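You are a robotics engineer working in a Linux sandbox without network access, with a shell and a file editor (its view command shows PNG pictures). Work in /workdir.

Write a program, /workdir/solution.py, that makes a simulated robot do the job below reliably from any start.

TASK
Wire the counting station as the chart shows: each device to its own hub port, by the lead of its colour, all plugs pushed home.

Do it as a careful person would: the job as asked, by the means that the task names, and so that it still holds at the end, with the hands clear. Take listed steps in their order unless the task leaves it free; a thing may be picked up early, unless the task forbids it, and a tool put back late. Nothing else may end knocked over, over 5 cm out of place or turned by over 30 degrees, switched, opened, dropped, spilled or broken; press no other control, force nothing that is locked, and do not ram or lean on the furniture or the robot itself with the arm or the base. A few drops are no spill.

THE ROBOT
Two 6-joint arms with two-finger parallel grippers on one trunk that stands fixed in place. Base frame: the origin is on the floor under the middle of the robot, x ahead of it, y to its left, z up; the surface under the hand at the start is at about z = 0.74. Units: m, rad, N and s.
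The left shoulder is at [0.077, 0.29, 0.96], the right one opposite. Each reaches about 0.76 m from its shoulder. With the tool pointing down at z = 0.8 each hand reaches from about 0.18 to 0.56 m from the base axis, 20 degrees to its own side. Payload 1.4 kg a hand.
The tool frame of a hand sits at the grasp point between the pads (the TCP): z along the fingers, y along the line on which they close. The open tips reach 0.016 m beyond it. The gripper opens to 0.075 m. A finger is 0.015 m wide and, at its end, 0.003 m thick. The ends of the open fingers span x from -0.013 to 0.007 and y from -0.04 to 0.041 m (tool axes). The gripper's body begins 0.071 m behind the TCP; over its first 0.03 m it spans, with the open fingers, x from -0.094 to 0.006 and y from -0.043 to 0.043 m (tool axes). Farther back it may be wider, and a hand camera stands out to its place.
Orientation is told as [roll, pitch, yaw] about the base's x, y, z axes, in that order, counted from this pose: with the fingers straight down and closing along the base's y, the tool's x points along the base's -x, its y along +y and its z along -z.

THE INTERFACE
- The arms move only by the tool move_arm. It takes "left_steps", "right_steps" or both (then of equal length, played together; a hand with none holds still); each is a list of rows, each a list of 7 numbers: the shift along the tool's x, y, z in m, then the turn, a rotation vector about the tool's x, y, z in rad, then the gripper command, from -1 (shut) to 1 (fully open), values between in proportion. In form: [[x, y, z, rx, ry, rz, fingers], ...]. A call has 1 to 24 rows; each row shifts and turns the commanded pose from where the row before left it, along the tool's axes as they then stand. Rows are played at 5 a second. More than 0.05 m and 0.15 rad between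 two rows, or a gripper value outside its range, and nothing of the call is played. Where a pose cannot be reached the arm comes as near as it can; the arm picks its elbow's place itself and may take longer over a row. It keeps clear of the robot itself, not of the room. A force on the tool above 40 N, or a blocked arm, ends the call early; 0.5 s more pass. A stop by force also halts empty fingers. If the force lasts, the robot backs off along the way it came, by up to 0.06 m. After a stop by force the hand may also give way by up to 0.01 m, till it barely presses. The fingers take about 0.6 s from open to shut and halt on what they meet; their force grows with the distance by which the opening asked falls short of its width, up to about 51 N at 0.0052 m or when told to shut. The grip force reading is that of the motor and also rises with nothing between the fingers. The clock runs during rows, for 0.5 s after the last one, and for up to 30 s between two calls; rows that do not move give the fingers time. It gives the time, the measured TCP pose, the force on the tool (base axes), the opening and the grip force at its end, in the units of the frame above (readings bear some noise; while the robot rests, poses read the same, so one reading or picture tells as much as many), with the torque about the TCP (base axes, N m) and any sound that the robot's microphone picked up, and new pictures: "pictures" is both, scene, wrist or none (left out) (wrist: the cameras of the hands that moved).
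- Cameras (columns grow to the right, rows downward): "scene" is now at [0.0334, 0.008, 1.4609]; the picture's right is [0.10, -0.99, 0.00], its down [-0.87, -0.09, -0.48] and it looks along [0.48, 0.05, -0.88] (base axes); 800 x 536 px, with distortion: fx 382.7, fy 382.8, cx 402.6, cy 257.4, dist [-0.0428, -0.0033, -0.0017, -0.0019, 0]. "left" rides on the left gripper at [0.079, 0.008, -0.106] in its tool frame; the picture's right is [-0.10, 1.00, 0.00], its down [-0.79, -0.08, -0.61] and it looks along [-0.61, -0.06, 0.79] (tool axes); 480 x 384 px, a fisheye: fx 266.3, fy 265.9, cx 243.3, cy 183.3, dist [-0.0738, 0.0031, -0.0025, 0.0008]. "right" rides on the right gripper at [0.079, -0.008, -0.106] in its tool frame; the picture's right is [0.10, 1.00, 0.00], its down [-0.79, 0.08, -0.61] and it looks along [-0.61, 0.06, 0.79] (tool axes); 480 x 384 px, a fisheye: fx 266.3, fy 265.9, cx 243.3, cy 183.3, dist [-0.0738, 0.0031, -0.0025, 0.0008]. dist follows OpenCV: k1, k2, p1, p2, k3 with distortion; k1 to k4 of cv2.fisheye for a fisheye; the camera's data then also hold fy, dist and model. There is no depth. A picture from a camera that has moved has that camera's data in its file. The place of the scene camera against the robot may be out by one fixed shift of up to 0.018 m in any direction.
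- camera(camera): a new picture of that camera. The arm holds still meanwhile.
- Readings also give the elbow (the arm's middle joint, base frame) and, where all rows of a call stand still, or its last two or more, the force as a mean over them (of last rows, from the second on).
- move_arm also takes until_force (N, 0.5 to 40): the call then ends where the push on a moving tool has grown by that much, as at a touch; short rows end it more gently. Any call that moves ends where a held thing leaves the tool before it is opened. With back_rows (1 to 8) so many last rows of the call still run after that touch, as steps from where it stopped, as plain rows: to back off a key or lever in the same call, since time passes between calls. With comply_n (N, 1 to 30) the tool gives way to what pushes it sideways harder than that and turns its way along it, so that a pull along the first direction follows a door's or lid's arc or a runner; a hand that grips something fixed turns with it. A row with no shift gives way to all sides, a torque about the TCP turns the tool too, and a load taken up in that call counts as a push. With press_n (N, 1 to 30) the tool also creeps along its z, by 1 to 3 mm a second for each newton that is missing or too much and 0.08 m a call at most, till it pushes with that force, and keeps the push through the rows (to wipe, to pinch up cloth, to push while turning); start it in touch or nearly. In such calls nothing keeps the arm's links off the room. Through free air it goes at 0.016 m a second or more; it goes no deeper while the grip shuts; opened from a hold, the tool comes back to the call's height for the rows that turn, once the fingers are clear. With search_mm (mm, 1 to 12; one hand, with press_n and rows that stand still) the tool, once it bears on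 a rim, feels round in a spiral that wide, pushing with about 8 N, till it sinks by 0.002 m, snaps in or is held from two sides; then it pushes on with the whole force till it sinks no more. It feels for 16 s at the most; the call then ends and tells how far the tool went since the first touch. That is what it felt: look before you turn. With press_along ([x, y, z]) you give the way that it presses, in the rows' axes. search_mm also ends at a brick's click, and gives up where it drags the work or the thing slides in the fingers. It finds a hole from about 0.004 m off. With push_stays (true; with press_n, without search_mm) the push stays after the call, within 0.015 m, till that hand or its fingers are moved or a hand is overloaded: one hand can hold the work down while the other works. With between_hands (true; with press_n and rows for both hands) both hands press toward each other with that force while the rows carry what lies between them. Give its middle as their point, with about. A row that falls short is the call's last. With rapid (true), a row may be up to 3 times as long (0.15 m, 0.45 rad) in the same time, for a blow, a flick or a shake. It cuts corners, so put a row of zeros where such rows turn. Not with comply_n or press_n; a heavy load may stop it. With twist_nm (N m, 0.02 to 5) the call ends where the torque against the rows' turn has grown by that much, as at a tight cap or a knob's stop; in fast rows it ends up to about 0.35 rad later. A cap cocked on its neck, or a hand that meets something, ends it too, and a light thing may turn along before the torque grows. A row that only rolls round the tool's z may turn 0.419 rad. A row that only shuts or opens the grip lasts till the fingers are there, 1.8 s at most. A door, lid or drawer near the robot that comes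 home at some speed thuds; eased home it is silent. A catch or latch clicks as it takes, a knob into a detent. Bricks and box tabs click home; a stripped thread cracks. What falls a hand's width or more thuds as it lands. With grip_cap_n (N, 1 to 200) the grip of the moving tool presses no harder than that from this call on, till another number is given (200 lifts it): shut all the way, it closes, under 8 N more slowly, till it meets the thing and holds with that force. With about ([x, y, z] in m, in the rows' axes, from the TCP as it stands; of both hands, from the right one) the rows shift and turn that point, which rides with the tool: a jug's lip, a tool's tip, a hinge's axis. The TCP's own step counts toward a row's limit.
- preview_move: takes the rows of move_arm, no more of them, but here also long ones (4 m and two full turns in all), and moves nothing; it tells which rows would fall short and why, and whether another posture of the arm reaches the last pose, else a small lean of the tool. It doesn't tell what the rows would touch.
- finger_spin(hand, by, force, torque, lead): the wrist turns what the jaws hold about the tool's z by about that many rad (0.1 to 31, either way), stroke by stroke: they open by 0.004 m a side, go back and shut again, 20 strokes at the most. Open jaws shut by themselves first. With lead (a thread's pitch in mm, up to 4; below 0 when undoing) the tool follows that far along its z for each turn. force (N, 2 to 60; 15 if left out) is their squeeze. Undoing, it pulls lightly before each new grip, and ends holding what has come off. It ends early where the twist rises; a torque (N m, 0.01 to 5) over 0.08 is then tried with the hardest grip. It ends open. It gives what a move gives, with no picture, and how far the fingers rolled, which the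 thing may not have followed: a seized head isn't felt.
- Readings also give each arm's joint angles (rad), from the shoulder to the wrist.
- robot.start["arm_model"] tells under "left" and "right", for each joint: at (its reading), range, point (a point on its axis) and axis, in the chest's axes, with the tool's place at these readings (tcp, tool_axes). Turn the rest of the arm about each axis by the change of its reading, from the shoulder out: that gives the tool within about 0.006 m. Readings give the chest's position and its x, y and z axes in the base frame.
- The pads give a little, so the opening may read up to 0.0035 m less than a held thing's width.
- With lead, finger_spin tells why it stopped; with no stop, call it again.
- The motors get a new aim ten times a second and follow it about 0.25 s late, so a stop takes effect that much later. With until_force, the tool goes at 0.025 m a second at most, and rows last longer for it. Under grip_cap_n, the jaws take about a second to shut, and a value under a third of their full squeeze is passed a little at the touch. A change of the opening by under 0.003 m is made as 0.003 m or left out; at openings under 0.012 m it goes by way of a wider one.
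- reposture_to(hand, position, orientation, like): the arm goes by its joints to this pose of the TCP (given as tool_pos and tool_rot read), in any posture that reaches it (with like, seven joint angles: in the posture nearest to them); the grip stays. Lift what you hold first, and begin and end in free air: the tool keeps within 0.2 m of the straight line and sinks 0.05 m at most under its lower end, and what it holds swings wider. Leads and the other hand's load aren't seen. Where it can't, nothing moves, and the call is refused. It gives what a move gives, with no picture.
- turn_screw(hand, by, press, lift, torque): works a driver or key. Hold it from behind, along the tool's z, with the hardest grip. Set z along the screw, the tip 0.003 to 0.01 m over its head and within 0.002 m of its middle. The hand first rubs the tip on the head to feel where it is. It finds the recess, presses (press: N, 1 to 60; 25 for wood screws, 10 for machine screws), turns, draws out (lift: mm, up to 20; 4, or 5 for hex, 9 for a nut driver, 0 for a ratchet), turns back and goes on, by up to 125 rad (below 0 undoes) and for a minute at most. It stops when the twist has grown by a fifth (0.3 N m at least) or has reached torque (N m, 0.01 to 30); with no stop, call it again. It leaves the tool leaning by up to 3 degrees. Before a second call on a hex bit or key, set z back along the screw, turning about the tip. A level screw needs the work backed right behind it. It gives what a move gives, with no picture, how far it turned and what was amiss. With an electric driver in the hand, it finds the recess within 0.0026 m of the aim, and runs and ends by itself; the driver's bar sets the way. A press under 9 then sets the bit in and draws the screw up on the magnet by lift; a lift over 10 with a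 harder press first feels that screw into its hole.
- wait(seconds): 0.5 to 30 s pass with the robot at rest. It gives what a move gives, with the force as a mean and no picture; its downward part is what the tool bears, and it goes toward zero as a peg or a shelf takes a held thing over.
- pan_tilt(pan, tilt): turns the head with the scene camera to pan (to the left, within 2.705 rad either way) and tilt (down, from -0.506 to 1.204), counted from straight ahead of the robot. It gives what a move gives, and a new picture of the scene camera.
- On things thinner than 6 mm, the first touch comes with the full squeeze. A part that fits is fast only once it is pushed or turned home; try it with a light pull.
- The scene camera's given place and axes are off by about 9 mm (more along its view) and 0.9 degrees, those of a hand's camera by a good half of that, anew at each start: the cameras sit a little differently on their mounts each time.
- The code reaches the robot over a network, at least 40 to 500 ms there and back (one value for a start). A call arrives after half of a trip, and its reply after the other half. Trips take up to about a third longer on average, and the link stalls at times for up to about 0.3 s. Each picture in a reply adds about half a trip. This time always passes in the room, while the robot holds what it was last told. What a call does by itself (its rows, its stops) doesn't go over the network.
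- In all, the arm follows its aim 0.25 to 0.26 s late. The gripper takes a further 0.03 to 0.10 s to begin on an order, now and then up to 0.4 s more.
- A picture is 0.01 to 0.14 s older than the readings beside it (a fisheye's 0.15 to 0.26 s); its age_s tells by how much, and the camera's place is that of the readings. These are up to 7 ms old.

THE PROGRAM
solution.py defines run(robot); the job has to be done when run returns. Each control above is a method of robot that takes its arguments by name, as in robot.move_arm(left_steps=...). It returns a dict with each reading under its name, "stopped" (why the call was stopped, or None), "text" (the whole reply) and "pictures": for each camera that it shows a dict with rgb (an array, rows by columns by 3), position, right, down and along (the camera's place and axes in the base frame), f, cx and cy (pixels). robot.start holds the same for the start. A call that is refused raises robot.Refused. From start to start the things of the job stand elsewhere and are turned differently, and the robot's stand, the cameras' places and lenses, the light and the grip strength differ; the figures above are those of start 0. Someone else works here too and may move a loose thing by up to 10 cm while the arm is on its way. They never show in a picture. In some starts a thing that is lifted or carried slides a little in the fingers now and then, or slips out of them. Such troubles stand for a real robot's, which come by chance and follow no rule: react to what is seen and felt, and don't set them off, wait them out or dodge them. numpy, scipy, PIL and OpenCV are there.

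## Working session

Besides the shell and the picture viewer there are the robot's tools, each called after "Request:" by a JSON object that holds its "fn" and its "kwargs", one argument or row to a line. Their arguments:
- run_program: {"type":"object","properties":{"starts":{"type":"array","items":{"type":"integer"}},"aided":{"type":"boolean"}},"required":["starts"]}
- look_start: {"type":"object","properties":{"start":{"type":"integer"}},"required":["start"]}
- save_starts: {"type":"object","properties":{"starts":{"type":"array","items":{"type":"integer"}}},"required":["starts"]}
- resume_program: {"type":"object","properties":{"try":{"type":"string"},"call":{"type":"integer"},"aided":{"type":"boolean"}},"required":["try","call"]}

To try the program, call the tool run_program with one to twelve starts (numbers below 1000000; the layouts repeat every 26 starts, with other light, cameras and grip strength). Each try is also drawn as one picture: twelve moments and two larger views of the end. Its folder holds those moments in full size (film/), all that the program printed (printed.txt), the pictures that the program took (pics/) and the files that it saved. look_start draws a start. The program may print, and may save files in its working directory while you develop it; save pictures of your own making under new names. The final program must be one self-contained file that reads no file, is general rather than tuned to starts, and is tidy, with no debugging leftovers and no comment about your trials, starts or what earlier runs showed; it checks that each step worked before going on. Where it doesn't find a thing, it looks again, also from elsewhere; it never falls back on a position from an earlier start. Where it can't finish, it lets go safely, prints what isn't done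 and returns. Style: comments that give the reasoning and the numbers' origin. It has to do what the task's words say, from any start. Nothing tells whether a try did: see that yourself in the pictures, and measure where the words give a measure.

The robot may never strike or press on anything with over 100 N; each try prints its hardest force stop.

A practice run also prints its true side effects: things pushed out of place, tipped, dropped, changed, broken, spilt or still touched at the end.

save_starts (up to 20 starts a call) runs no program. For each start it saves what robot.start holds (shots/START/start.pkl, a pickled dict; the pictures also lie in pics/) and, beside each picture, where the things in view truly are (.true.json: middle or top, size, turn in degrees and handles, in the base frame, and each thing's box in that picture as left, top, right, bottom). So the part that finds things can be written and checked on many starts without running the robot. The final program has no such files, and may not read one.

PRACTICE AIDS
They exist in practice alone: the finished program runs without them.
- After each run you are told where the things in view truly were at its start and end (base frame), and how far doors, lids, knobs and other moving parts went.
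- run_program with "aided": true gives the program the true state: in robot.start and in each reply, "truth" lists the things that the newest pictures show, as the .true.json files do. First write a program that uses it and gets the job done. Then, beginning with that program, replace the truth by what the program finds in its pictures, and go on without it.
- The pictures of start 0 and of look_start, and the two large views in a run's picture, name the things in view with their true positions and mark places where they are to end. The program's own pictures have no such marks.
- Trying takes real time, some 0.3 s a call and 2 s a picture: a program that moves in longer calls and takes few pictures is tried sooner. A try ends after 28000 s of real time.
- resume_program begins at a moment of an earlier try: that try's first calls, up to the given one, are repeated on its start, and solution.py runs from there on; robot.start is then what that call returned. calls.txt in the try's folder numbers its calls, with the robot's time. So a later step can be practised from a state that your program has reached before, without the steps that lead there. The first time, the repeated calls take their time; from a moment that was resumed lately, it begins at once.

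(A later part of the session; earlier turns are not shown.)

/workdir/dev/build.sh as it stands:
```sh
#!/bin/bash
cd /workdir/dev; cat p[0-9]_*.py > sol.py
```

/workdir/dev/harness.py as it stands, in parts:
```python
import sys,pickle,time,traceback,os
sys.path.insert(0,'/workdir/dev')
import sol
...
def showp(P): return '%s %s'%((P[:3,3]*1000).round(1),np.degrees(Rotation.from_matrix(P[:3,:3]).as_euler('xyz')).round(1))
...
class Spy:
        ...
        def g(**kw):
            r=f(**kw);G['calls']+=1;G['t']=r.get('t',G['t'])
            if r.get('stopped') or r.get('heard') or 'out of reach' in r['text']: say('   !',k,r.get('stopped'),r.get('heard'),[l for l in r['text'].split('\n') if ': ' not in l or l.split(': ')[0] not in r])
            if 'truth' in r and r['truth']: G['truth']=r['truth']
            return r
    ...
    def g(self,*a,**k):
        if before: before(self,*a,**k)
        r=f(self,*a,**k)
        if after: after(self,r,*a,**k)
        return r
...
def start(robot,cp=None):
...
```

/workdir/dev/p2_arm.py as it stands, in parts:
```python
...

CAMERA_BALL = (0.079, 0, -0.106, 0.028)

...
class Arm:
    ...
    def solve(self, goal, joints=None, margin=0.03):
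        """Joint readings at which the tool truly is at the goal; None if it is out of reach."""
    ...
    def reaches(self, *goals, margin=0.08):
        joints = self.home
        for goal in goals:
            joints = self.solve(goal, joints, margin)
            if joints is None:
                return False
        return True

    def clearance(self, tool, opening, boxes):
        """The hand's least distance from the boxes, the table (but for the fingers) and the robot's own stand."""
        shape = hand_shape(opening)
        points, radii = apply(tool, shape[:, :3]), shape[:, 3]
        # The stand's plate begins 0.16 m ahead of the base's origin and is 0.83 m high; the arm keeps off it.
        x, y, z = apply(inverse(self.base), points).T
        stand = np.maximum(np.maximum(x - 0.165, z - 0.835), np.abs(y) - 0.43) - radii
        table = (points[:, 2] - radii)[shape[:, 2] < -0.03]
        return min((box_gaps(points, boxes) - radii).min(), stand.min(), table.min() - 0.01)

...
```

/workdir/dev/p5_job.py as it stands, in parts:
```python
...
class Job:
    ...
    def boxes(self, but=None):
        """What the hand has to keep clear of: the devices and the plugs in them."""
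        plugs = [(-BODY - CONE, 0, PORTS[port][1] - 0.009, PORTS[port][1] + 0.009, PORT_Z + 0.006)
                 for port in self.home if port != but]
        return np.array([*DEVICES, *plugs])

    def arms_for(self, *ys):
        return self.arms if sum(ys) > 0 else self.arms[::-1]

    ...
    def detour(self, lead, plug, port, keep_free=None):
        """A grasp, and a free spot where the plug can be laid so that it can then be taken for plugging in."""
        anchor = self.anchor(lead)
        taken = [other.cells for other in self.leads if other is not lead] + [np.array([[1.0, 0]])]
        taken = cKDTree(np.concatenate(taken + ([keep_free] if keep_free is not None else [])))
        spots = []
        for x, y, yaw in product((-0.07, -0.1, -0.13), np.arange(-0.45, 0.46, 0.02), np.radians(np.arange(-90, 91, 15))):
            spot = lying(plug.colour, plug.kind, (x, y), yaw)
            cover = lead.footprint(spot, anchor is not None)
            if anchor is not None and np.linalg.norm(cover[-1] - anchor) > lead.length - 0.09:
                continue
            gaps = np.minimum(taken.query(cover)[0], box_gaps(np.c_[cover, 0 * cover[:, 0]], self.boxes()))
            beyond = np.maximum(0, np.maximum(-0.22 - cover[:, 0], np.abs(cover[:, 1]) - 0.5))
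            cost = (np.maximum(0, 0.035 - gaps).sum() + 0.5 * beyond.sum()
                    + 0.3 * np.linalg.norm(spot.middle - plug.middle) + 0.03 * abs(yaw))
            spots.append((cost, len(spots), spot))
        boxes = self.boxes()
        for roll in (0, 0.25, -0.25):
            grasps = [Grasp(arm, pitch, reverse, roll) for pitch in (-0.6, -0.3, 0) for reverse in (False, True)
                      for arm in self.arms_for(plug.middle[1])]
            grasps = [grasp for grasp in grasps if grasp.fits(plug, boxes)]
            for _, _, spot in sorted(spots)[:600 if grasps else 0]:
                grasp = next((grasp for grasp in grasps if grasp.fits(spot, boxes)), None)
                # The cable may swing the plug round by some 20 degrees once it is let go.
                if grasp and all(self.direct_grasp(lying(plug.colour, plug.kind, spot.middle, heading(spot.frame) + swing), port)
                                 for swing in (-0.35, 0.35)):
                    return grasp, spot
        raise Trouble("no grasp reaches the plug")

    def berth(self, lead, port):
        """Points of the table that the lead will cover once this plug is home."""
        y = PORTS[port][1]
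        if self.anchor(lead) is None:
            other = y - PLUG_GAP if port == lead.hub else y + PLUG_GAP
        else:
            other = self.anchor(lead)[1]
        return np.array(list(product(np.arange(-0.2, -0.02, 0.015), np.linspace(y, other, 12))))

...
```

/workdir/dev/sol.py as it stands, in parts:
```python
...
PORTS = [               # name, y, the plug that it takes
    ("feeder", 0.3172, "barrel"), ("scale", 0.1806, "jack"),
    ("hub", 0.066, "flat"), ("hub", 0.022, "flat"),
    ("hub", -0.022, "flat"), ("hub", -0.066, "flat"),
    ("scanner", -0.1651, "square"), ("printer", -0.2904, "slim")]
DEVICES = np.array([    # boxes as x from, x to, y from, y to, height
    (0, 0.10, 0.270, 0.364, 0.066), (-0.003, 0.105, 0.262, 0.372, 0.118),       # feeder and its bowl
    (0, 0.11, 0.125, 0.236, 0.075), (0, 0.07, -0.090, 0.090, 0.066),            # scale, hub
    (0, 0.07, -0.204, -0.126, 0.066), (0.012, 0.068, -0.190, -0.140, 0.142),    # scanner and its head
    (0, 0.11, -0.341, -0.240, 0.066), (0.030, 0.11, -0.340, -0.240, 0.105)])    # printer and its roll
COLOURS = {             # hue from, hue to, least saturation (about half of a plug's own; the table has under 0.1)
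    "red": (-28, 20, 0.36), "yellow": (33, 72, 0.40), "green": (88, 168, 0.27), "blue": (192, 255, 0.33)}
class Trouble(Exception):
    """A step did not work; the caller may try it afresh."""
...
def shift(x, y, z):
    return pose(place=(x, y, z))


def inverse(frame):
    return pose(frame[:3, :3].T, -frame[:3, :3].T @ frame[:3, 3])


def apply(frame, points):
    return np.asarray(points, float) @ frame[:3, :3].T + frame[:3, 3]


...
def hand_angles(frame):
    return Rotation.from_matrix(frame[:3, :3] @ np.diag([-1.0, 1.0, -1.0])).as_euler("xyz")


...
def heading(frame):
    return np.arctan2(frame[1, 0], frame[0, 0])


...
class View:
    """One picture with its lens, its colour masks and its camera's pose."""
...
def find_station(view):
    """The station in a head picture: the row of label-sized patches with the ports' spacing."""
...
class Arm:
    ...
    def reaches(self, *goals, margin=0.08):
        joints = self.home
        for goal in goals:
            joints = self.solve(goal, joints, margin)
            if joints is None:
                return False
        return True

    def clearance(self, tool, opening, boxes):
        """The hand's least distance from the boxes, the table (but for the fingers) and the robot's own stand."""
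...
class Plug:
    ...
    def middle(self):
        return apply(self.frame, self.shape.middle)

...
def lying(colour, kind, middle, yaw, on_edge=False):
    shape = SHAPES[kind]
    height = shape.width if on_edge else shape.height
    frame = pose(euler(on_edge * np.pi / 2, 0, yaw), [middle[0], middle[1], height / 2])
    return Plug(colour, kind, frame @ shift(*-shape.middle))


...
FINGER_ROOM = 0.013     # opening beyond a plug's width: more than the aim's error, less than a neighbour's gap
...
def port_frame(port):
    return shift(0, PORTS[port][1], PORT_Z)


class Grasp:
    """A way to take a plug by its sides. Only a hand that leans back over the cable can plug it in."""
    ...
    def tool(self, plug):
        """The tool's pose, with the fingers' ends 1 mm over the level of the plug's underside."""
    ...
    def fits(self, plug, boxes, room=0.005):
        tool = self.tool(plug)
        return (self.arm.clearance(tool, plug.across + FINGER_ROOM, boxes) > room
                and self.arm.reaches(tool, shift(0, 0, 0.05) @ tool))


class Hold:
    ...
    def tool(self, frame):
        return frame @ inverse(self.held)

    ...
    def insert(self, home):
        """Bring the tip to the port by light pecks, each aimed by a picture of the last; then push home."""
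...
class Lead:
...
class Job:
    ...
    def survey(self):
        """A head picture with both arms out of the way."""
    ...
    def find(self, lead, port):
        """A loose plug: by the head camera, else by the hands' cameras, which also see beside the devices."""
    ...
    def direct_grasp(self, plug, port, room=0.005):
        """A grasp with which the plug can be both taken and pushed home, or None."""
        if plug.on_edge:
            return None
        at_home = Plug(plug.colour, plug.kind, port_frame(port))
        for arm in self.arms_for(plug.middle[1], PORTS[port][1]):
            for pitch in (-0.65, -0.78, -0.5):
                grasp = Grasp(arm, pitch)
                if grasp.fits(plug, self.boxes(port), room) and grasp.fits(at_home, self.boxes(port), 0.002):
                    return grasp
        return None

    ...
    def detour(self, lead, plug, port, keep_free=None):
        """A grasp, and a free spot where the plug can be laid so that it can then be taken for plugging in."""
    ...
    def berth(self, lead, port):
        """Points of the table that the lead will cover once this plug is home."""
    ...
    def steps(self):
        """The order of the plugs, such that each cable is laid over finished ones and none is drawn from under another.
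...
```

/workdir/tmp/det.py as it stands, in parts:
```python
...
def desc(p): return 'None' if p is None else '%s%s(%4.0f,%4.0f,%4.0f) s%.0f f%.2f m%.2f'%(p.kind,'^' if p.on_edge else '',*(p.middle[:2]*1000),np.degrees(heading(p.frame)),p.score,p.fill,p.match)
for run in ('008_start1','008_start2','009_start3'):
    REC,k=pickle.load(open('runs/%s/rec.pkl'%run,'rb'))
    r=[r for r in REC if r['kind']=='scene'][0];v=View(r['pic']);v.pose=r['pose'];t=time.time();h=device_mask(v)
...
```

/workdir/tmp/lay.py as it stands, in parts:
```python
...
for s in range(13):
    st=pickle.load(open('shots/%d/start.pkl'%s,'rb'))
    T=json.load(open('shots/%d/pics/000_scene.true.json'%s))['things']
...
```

```bash
cd /workdir; cat > tmp/plan.py <<'E'
import sys; sys.path.insert(0,'/workdir/dev')
from harness import *
class R:
    def camera(s,camera): return dict(pictures=dict(scene=s.pic))
for run,s in (('008_start1',1),('008_start2',2),('009_start3',3)):
    RC,k=pickle.load(open('runs/%s/rec.pkl'%run,'rb'))
    r=[r for r in RC if r['kind']=='scene'][0]
    rob=R();rob.start=pickle.load(open('shots/%d/start.pkl'%s,'rb'));rob.pic=r['pic']
    job=Job(rob);job.view=View(r['pic']);job.station=find_station(job.view)
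    job.leads=[Lead(c,[p for p,o in enumerate(job.station.colours) if o==c]) for c in COLOURS]
    for a in job.arms: a.station=job.station;a.base=inverse(job.station.frame);a.park=lambda:None
    sol.Job.survey.__closure__[2].cell_contents(job) if False else None
    import harness;harness.checkpoint=lambda j:None
    for a in job.arms: a.eye=View(r['pic'])
    os.chdir('tmp');job.survey();os.chdir('..')
    print(showp(job.station.frame),[(l.colour,len(l.cells)) for l in job.leads],[(l.colour,p) for l,p in job.steps()])
    for lead,port in job.steps():
        p=job.find(lead,port);t=time.time();g=job.direct_grasp(p,port)
        print(lead.colour,port,g and (g.arm.side,g.pitch),'%.1f'%(time.time()-t))
        if not g or (lead.colour=='red' and port==5):
            job.detour(lead,p,port,job.berth(job.leads[3],2) if lead.colour=='red' else None);print('   t %.1f'%(time.time()-t))
E
python3 tmp/plan.py 2>&1 | grep -v sees
```

```text
   0     0 SURVEY home []
[451.6 -41.7 740. ] [ 0.   0.  -1.1] [('red', 786), ('yellow', 960), ('green', 649), ('blue', 887)] [('blue', 2), ('red', 5), ('red', 6), ('blue', 1), ('yellow', 7), ('yellow', 4), ('green', 0), ('green', 3)]
blue 2 ('right', -0.65) 0.0
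red 5 ('left', -0.65) 0.0
   0     0   detour left pitch -0.6 rev False roll 0 -> red flat(-100, 150,   0) s0 f0.00 m0.00
   t 0.4
red 6 None 0.0
   0     0   detour left pitch -0.6 rev False roll 0 -> red square(-100, 130,   0) s0 f0.00 m0.00
   t 0.4
blue 1 ('right', -0.65) 0.0
yellow 7 None 0.0
   0     0   detour right pitch 0 rev True roll 0 -> yellow slim(-100,-430, -90) s0 f0.00 m0.00
   t 0.9
yellow 4 None 0.0
   0     0   detour right pitch 0 rev True roll 0 -> yellow flat(-100,-430, -90) s0 f0.00 m0.00
   t 0.9
green 0 None 0.0
Traceback (most recent call last):
  File "/workdir/tmp/plan.py", line 21, in <module>
    job.detour(lead,p,port,job.berth(job.leads[3],2) if lead.colour=='red' else None);print('   t %.1f'%(time.time()-t))
    ~~~~~~~~~~^^^^^^^^^^^^^^^^^^^^^^^^^^^^^^^^^^^^^^^^^^^^^^^^^^^^^^^^^^^^^^^^^^^^^^^
  File "/workdir/dev/harness.py", line 25, in g
    r=f(self,*a,**k)
  File "/workdir/dev/sol.py", line 1185, in detour
    raise Trouble("no grasp reaches the plug")
sol.Trouble: no grasp reaches the plug
```

```bash
cd /workdir/dev; python3 - <<'E'
s=open('p2_arm.py').read()
s=s.replace('''        for goal in goals:
            joints = self.solve(goal, joints, margin)
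''','''        for goal in goals:
            # A quick test first: the last joint turns the hand by 2.06 rad from the arm's bearing at most.
            x, y, _ = goal[:3, 3] - apply(self.base, self.points[0])
            if np.hypot(x, y) > 0.68 or abs(hand_angles(goal)[2] - np.arctan2(y, x)) > 2.25:
                return False
            joints = self.solve(goal, joints, margin)
''')
open('p2_arm.py','w').write(s)
s=open('p5_job.py').read()
s=s.replace("np.radians(np.arange(-90, 91, 15))","np.radians(np.arange(-105, 106, 15))").replace("sorted(spots)[:600 if grasps else 0]","sorted(spots)")
open('p5_job.py','w').write(s)
E
./build.sh; cd ..; python3 tmp/plan.py 2>&1 | grep -v sees
```

```text
   0     0 SURVEY home []
[451.6 -41.7 740. ] [ 0.   0.  -1.1] [('red', 786), ('yellow', 960), ('green', 649), ('blue', 887)] [('blue', 2), ('red', 5), ('red', 6), ('blue', 1), ('yellow', 7), ('yellow', 4), ('green', 0), ('green', 3)]
blue 2 ('right', -0.65) 0.0
red 5 ('left', -0.65) 0.0
   0     0   detour left pitch -0.6 rev False roll 0 -> red flat(-100, 150,   0) s0 f0.00 m0.00
   t 0.4
red 6 None 0.0
   0     0   detour left pitch -0.6 rev False roll 0 -> red square(-100, 130,   0) s0 f0.00 m0.00
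   t 0.4
blue 1 ('right', -0.65) 0.0
yellow 7 None 0.0
   0     0   detour right pitch 0 rev True roll 0 -> yellow slim(-100,-430, -90) s0 f0.00 m0.00
   t 0.5
yellow 4 None 0.0
   0     0   detour right pitch -0.3 rev True roll 0 -> yellow flat(-130,-450,-105) s0 f0.00 m0.00
   t 0.5
green 0 None 0.0
Traceback (most recent call last):
  File "/workdir/tmp/plan.py", line 21, in <module>
    job.detour(lead,p,port,job.berth(job.leads[3],2) if lead.colour=='red' else None);print('   t %.1f'%(time.time()-t))
    ~~~~~~~~~~^^^^^^^^^^^^^^^^^^^^^^^^^^^^^^^^^^^^^^^^^^^^^^^^^^^^^^^^^^^^^^^^^^^^^^^
  File "/workdir/dev/harness.py", line 25, in g
    r=f(self,*a,**k)
  File "/workdir/dev/sol.py", line 1189, in detour
    raise Trouble("no grasp reaches the plug")
sol.Trouble: no grasp reaches the plug
```

```bash
cd /workdir; cat > tmp/reach2.py <<'E'
import sys,pickle; sys.path.insert(0,'/workdir/dev')
from sol import *
class R: pass
rob=R();rob.start=pickle.load(open('shots/1/start.pkl','rb'))
a=Arm(rob,'left');a.base=shift(-0.47,0,-0.74)
print(a.points.round(3))
for x,y in ((-.06,.48),(-.1,.42),(-.13,.42),(-.07,.3),(-.13,.3),(-.1,.2)):
  for pitch in (-0.78,-0.65,-0.5,-0.3,0,0.3):
    s=''
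    for yaw in range(-150,166,15):
        p=lying('red','flat',(x,y),np.radians(yaw));g=Grasp(a,pitch);t=g.tool(p)
        r=a.reaches(t,shift(0,0,.05)@t);c=a.clearance(t,0.03,DEVICES)>0.005
        s+='%5s'%((str(yaw) if c else 'c') if r else '.')
    print(x,y,'%5.2f'%pitch,s)
E
python3 tmp/reach2.py
```

```text
[[0.06  0.3   0.919]
 [0.075 0.287 0.96 ]
 [0.112 0.255 1.219]
 [0.302 0.091 1.245]
 [0.332 0.064 1.171]
 [0.302 0.09  1.135]]
-0.06 0.48 -0.78     .    .    .    .    .    .    c    c    c    c    c    c    c    c    c    c    c    c    c    .    .    .
-0.06 0.48 -0.65     .    .    .    .    .    .  -60  -45  -30  -15    0   15   30   45   60   75   90    c    c    .    .    .
-0.06 0.48 -0.50     .    .    .    .    .  -75  -60  -45  -30  -15    0   15   30   45   60   75   90    c    c    .    .    .
-0.06 0.48 -0.30     .    .    .    .    .  -75  -60  -45  -30  -15    0   15   30   45   60   75   90    c    c    c    .    .
-0.06 0.48  0.00     .    .    .    .  -90  -75  -60  -45  -30  -15    0   15   30   45   60   75   90  105  120  135    .    .
-0.06 0.48  0.30     .    .    .    .  -90    c    c    c  -30  -15    0   15    .   45   60   75   90  105  120  135  150    .
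-0.1 0.42 -0.78     .    .    .    .    .    .    c    c    c    c    c    c    c    c    c    c    c    c    .    .    .    .
-0.1 0.42 -0.65     .    .    .    .    .  -75  -60  -45  -30  -15    0   15   30   45   60   75   90  105    .    .    .    .
-0.1 0.42 -0.50     .    .    .    .    .  -75  -60  -45  -30  -15    0   15   30   45   60   75   90  105    c    .    .    .
-0.1 0.42 -0.30     .    .    .    .    .  -75  -60  -45  -30  -15    0   15   30   45   60   75   90  105  120    .    .    .
-0.1 0.42  0.00     .    .    .    .  -90  -75  -60  -45  -30  -15    c   15   30   45   60   75   90  105  120  135    .    .
-0.1 0.42  0.30     .    .    . -105  -90  -75    c    c    c    c    c   15   30   45   60   75   90  105  120  135    .    .
-0.13 0.42 -0.78     .    .    .    .    .    .    c    c    c    c    c    c    c    c    c    c    c    c    .    .    .    .
-0.13 0.42 -0.65     .    .    .    .    .    .  -60  -45  -30  -15    0   15   30   45   60   75   90  105    .    .    .    .
-0.13 0.42 -0.50     .    .    .    .    .  -75  -60  -45  -30  -15    0   15   30   45   60   75   90  105  120    .    .    .
-0.13 0.42 -0.30     .    .    .    .    .  -75  -60  -45  -30  -15    0   15   30   45   60   75   90  105  120    .    .    .
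-0.13 0.42  0.00     .    .    .    .  -90  -75  -60  -45  -30  -15    0   15   30   45   60   75   90  105  120  135    .    .
-0.13 0.42  0.30     .    .    . -105  -90  -75  -60  -45  -30  -15    0   15   30   45   60   75   90  105  120  135  150    .
-0.07 0.3 -0.78     .    .    .    .    c    c    c    c    c    c    c    c    c    c    c    c    c    .    .    .    .    .
-0.07 0.3 -0.65     .    .    .    .  -90  -75  -60  -45  -30  -15    0   15   30   45   60   75   90    .    .    .    .    .
-0.07 0.3 -0.50     .    .    .    .  -90  -75  -60  -45  -30  -15    0   15   30   45   60   75   90    .    .    .    .    .
-0.07 0.3 -0.30     .    .    . -105  -90  -75    c    c    c    c    c    c    c    c    c   75   90  105    .    .    .    .
-0.07 0.3  0.00     .    .    c -105  -90  -75    c    c    c    c    c    c    c    c    c    c   90  105  120    .    .    .
-0.07 0.3  0.30     .    . -120 -105  -90    c    c    c    c    c    c    c    c    c    c    c   90  105  120    .    .    .
-0.13 0.3 -0.78     .    .    .    .    .    c    c    c    c    c    c    c    c    c    c    c    .    .    .    .    .    .
-0.13 0.3 -0.65     .    .    .    .  -90  -75  -60  -45  -30  -15    0   15   30   45   60   75   90    .    .    .    .    .
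-0.13 0.3 -0.50     .    .    .    .  -90  -75  -60  -45  -30  -15    0   15   30   45   60   75   90    .    .    .    .    .
-0.13 0.3 -0.30     .    .    . -105  -90  -75  -60  -45  -30  -15    0   15   30   45   60   75   90  105    .    .    .    .
-0.13 0.3  0.00     .    . -120 -105  -90  -75  -60  -45  -30  -15    0   15   30   45   60   75   90  105  120    .    .    .
-0.13 0.3  0.30     .    . -120 -105  -90  -75  -60  -45    c    c    c    c    c   45   60   75   90  105  120    .    .    .
-0.1 0.2 -0.78     .    .    .    c    c    c    c    c    c    c    c    c    c    c    c    .    .    .    .    .    .    .
-0.1 0.2 -0.65     .    .    . -105  -90  -75  -60  -45  -30  -15    0   15   30   45   60   75    .    .    .    .    .    .
-0.1 0.2 -0.50     .    .    c -105  -90  -75  -60  -45  -30  -15    0   15   30   45   60   75    .    .    .    .    .    .
-0.1 0.2 -0.30     .    . -120 -105  -90  -75  -60  -45  -30  -15    0   15   30   45   60   75   90    .    .    .    .    .
-0.1 0.2  0.00     . -135 -120 -105  -90  -75  -60  -45  -30  -15    0   15   30   45   60   75   90    .    .    .    .    .
-0.1 0.2  0.30     . -135 -120 -105  -90  -75    c    c    c    c    c    c    c    c    c   75   90  105    .    .    .    .
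```

```bash
cd /workdir/dev; sed -i 's/table.min() - 0.01)/table.min() - 0.004)/; s/CAMERA_BALL = (0.079, 0, -0.106, 0.028)/CAMERA_BALL = (0.079, 0, -0.106, 0.026)/' p2_arm.py; sed -i 's/(-0.65, -0.78, -0.5)/(-0.65, -0.76, -0.5)/' p5_job.py; ./build.sh; cd ..; python3 - <<'E'
import sys,pickle; sys.path.insert(0,'/workdir/dev')
from sol import *
class R: pass
rob=R();rob.start=pickle.load(open('shots/1/start.pkl','rb'))
a=Arm(rob,'left');a.base=shift(-0.47,0,-0.74)
for i,(n,y,k) in enumerate(PORTS):
    p=Plug('red',k,port_frame(i))
    print(n,[ (round(a.clearance(Grasp(a,t).tool(p),p.across+FINGER_ROOM,DEVICES)*1000,1),a.reaches(Grasp(a,t).tool(p))) for t in (-.5,-.6,-.65,-.7,-.76)])
E
python3 tmp/plan.py 2>&1 | grep -v sees
```

```text
feeder [(np.float64(0.0), True), (np.float64(0.0), True), (np.float64(0.0), True), (np.float64(0.5), True), (np.float64(5.3), True)]
scale [(np.float64(2.2), True), (np.float64(6.1), True), (np.float64(8.1), True), (np.float64(10.1), True), (np.float64(12.6), True)]
hub [(np.float64(3.3), True), (np.float64(7.3), True), (np.float64(9.3), True), (np.float64(11.3), True), (np.float64(13.7), True)]
hub [(np.float64(3.3), True), (np.float64(7.3), True), (np.float64(9.3), True), (np.float64(11.3), True), (np.float64(13.7), True)]
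hub [(np.float64(3.3), True), (np.float64(7.3), True), (np.float64(9.3), True), (np.float64(11.3), True), (np.float64(13.7), True)]
hub [(np.float64(3.3), True), (np.float64(7.3), True), (np.float64(9.3), True), (np.float64(11.3), True), (np.float64(13.7), True)]
scanner [(np.float64(0.0), False), (np.float64(0.7), False), (np.float64(4.9), False), (np.float64(10.2), True), (np.float64(13.3), True)]
printer [(np.float64(3.9), False), (np.float64(7.7), False), (np.float64(9.7), False), (np.float64(11.7), False), (np.float64(14.0), False)]
   0     0 SURVEY home []
[451.6 -41.7 740. ] [ 0.   0.  -1.1] [('red', 786), ('yellow', 960), ('green', 649), ('blue', 887)] [('blue', 2), ('red', 5), ('red', 6), ('blue', 1), ('yellow', 7), ('yellow', 4), ('green', 0), ('green', 3)]
blue 2 ('right', -0.65) 0.0
red 5 ('left', -0.65) 0.0
   0     0   detour left pitch -0.6 rev False roll 0 -> red flat(-100, 150,   0) s0 f0.00 m0.00
   t 0.4
red 6 None 0.0
   0     0   detour left pitch -0.6 rev False roll 0 -> red square(-100, 130,   0) s0 f0.00 m0.00
   t 0.4
blue 1 ('right', -0.65) 0.0
yellow 7 None 0.0
   0     0   detour right pitch 0 rev True roll 0 -> yellow slim(-100,-430, -90) s0 f0.00 m0.00
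   t 0.5
yellow 4 None 0.0
   0     0   detour right pitch -0.3 rev True roll 0 -> yellow flat(-130,-450,-105) s0 f0.00 m0.00
   t 0.5
green 0 None 0.0
   0     0   detour left pitch 0 rev True roll 0 -> green barrel(-100, 410,  75) s0 f0.00 m0.00
   t 0.5
green 3 None 0.0
   0     0   detour left pitch -0.3 rev True roll 0 -> green flat(-100, 310, -75) s0 f0.00 m0.00
   t 0.5
   0     0 SURVEY home []
[470.3  -6.  740. ] [0.  0.  1.1] [('red', 797), ('yellow', 940), ('green', 758), ('blue', 838)] [('blue', 2), ('red', 5), ('red', 6), ('blue', 1), ('yellow', 7), ('yellow', 4), ('green', 0), ('green', 3)]
blue 2 ('right', -0.65) 0.0
red 5 ('left', -0.65) 0.0
   0     0   detour left pitch -0.6 rev False roll 0 -> red flat(-100, 150,   0) s0 f0.00 m0.00
   t 0.4
red 6 None 0.0
   0     0   detour left pitch -0.6 rev False roll 0 -> red square(-100, 110,   0) s0 f0.00 m0.00
   t 0.4
blue 1 ('right', -0.76) 0.0
yellow 7 None 0.0
   0     0   detour right pitch 0 rev True roll 0 -> yellow slim(-130,-410, -90) s0 f0.00 m0.00
   t 0.5
yellow 4 None 0.0
   0     0   detour right pitch 0 rev False roll 0 -> yellow flat(-100,-450, -75) s0 f0.00 m0.00
   t 0.5
green 0 None 0.0
Traceback (most recent call last):
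  File "/workdir/tmp/plan.py", line 21, in <module>
    job.detour(lead,p,port,job.berth(job.leads[3],2) if lead.colour=='red' else None);print('   t %.1f'%(time.time()-t))
    ~~~~~~~~~~^^^^^^^^^^^^^^^^^^^^^^^^^^^^^^^^^^^^^^^^^^^^^^^^^^^^^^^^^^^^^^^^^^^^^^^
  File "/workdir/dev/harness.py", line 25, in g
    r=f(self,*a,**k)
  File "/workdir/dev/sol.py", line 1189, in detour
    raise Trouble("no grasp reaches the plug")
sol.Trouble: no grasp reaches the plug
```

```bash
cd /workdir/dev; python3 - <<'E'
s=open('p5_job.py').read()
a=s.index("        boxes = self.boxes()\n        for roll");b=s.index("    def berth(")
s=s[:a]+'''        boxes, spots = self.boxes(), [spot for _, _, spot in sorted(spots)]
        for roll in (0, 0.25, -0.25):
            grasps = [Grasp(arm, pitch, reverse, roll) for pitch in (-0.6, -0.3, 0) for reverse in (False, True)
                      for arm in self.arms_for(plug.middle[1])]
            grasps = [grasp for grasp in grasps if grasp.fits(plug, boxes)]
            # The cable may swing the plug round by some 20 degrees once it is let go.
            for swings in ((-0.35, 0.35), (0,), ()) if grasps else ():
                for spot in spots:
                    grasp = next((grasp for grasp in grasps if grasp.fits(spot, boxes)), None)
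                    if grasp and all(self.direct_grasp(lying(plug.colour, plug.kind, spot.middle,
                                                             heading(spot.frame) + swing), port) for swing in swings):
                        return grasp, spot
        raise Trouble("no grasp reaches the plug")

'''+s[b:]
open('p5_job.py','w').write(s)
E
./build.sh; cd ..; python3 tmp/plan.py 2>&1 | grep -v sees | grep -A2 "^green\|^yellow"
```

```text
yellow 7 None 0.0
   0     0   detour right pitch 0 rev True roll 0 -> yellow slim(-100,-430, -90) s0 f0.00 m0.00
   t 0.5
yellow 4 None 0.0
   0     0   detour right pitch -0.3 rev True roll 0 -> yellow flat(-130,-450,-105) s0 f0.00 m0.00
   t 0.5
green 0 None 0.0
   0     0   detour left pitch 0 rev True roll 0 -> green barrel(-100, 410,  75) s0 f0.00 m0.00
   t 0.5
green 3 None 0.0
   0     0   detour left pitch -0.3 rev True roll 0 -> green flat(-100, 310, -75) s0 f0.00 m0.00
   t 0.5
--
yellow 7 None 0.0
   0     0   detour right pitch 0 rev True roll 0 -> yellow slim(-130,-410, -90) s0 f0.00 m0.00
   t 0.5
yellow 4 None 0.0
   0     0   detour right pitch 0 rev False roll 0 -> yellow flat(-100,-450, -75) s0 f0.00 m0.00
   t 0.5
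green 0 None 0.0
   0     0   detour left pitch -0.6 rev True roll 0 -> green barrel(-100, 270, -90) s0 f0.00 m0.00
   t 13.2
green 3 None 0.0
   0     0   detour left pitch -0.6 rev True roll 0 -> green flat(-100, 270, -90) s0 f0.00 m0.00
   t 0.5
--
yellow 7 None 0.0
   0     0   detour right pitch -0.3 rev True roll 0 -> yellow slim(-130,-310,  75) s0 f0.00 m0.00
   t 0.5
yellow 4 None 0.0
   0     0   detour right pitch 0 rev True roll 0 -> yellow flat(-130,-390, -75) s0 f0.00 m0.00
   t 0.5
green 0 None 0.0
   0     0   detour left pitch 0 rev True roll 0 -> green barrel(-130, 450,  90) s0 f0.00 m0.00
   t 0.6
green 3 None 0.0
   0     0   detour left pitch -0.6 rev True roll 0 -> green flat(-100, 330, -75) s0 f0.00 m0.00
   t 0.8
```

Request:
{"fn": "run_program", "kwargs": {
  "starts": [3],
  "aided": true
}}

```text
start 3: the program ran to its end; ended at 2225 s after 990 calls; force stops 0; side effects: none; picture: runs/015_start3/film.png
truly, at the start (base frame, m): green lead middle [0.515, 0.461, 0.742]; green flat plug middle [0.387, 0.405, 0.745], turned 104.0 degrees; green barrel plug middle [0.376, 0.452, 0.745], turned 104.0 degrees; blue lead middle [0.372, -0.198, 0.742]; blue flat plug middle [0.365, -0.103, 0.745], turned -10.0 degrees; blue jack plug middle [0.413, -0.11, 0.745], turned -10.0 degrees; red lead middle [0.398, 0.213, 0.742]; red flat plug middle [0.415, 0.123, 0.745], turned 176.0 degrees; red square plug middle [0.367, 0.125, 0.746], turned 176.0 degrees; yellow lead middle [0.55, -0.385, 0.742]; yellow flat plug middle [0.436, -0.454, 0.745], turned 111.0 degrees; yellow slim plug middle [0.42, -0.409, 0.744], turned 111.0 degrees; blank block middle [0.378, -0.591, 0.75], turned -13.0 degrees; figure five block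 middle [0.436, -0.591, 0.752], turned -84.0 degrees; letter f block middle [0.376, -0.649, 0.752], turned -78.0 degrees; letter r block middle [0.439, -0.644, 0.752], turned -76.0 degrees
truly, at the end (base frame, m): green lead middle [0.248, 0.302, 0.604]; green barrel plug middle [0.371, 0.319, 0.749], turned -18.0 degrees; blue lead middle [0.371, 0.134, 0.758]; blue flat plug middle [0.446, 0.077, 0.775], turned -91.0 degrees; blue jack plug middle [0.448, 0.19, 0.776], turned -89.0 degrees; red lead middle [0.343, -0.081, 0.75]; red flat plug middle [0.446, -0.056, 0.776], turned -89.0 degrees; red square plug middle [0.403, -0.155, 0.747], turned -106.0 degrees; yellow lead middle [0.45, -0.287, 0.786]; yellow flat plug middle [0.418, -0.45, 0.752], turned 146.0 degrees; yellow slim plug middle [0.445, -0.28, 0.776], turned -90.0 degrees; blank block middle [0.378, -0.591, 0.75], turned -13.0 degrees; letter f block middle [0.376, -0.649, 0.752], turned -78.0 degrees; figure five block middle [0.436, -0.591, 0.752], turned -84.0 degrees; letter r block middle [0.439, -0.644, 0.752], turned -76.0 degrees; figure seven block middle [0.374, -0.707, 0.752], turned -87.0 degrees
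   sees radi None None
 877  1976   sees fish None None
 880  1984   sees fish None None
 883  1991   sees fish None None
 886  1998   sees fish None None
 889  2004   sees fish None None
 892  2010   sees fish None None
green flat plug: the plug is not in sight
 895  2013 SURVEY home [1, 2, 5, 7]
 895  2013   sees radi None green barrel( -88, 314, -28) s358 f0.78 m0.91
 896  2018   sees fish None None
 899  2026   sees fish None None
 902  2033   sees fish None green barrel( -89, 312, -22) s307 f0.77 m0.90
 905  2040   sees fish None None
 908  2046   sees fish None green barrel( -90, 310,  -7) s345 f0.67 m0.79
 911  2052   sees fish None None
green flat plug: the plug is not in sight
 914  2055 SURVEY home [1, 2, 5, 7]
 914  2055   sees radi None green barrel( -88, 314, -27) s356 f0.78 m0.89
 915  2060   sees fish None None
 918  2068   sees fish None None
 921  2075   sees fish None green barrel( -89, 312, -22) s319 f0.79 m0.91
 924  2082   sees fish None None
 927  2088   sees fish None green barrel( -90, 310,  -7) s347 f0.65 m0.81
 930  2094   sees fish None None
green flat plug: the plug is not in sight
 933  2098 SURVEY home [1, 2, 5, 7]
 933  2098   sees radi None green barrel( -88, 314, -28) s364 f0.80 m0.88
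 934  2102   sees fish None None
 937  2110   sees fish None None
 940  2118   sees fish None green barrel( -89, 312, -22) s312 f0.78 m0.88
 943  2124   sees fish None None
 946  2130   sees fish None green barrel( -90, 310,  -8) s353 f0.67 m0.79
 949  2136   sees fish None None
green flat plug: the plug is not in sight
 952  2140 SURVEY home [1, 2, 5, 7]
 952  2140   sees radi None green barrel( -88, 314, -28) s366 f0.80 m0.90
 953  2145   sees fish None None
 956  2153   sees fish None None
 959  2160   sees fish None green barrel( -89, 312, -23) s327 f0.81 m0.91
 962  2167   sees fish None None
 965  2173   sees fish None green barrel( -90, 309,  -8) s353 f0.68 m0.79
 968  2179   sees fish None None
green flat plug: the plug is not in sight
 971  2182 SURVEY home [1, 2, 5, 7]
 971  2182   sees radi None green barrel( -88, 313, -27) s368 f0.81 m0.89
 972  2187   sees fish None None
 975  2195   sees fish None None
 978  2202   sees fish None green barrel( -89, 312, -22) s325 f0.80 m0.90
 981  2209   sees fish None None
 984  2215   sees fish None green barrel( -90, 310,  -8) s343 f0.66 m0.76
 987  2221   sees fish None None
green flat plug: the plug is not in sight
 990  2225 SURVEY home [1, 2, 5, 7]
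 990  2225 END home [1, 2, 5, 7] cpu 120
```

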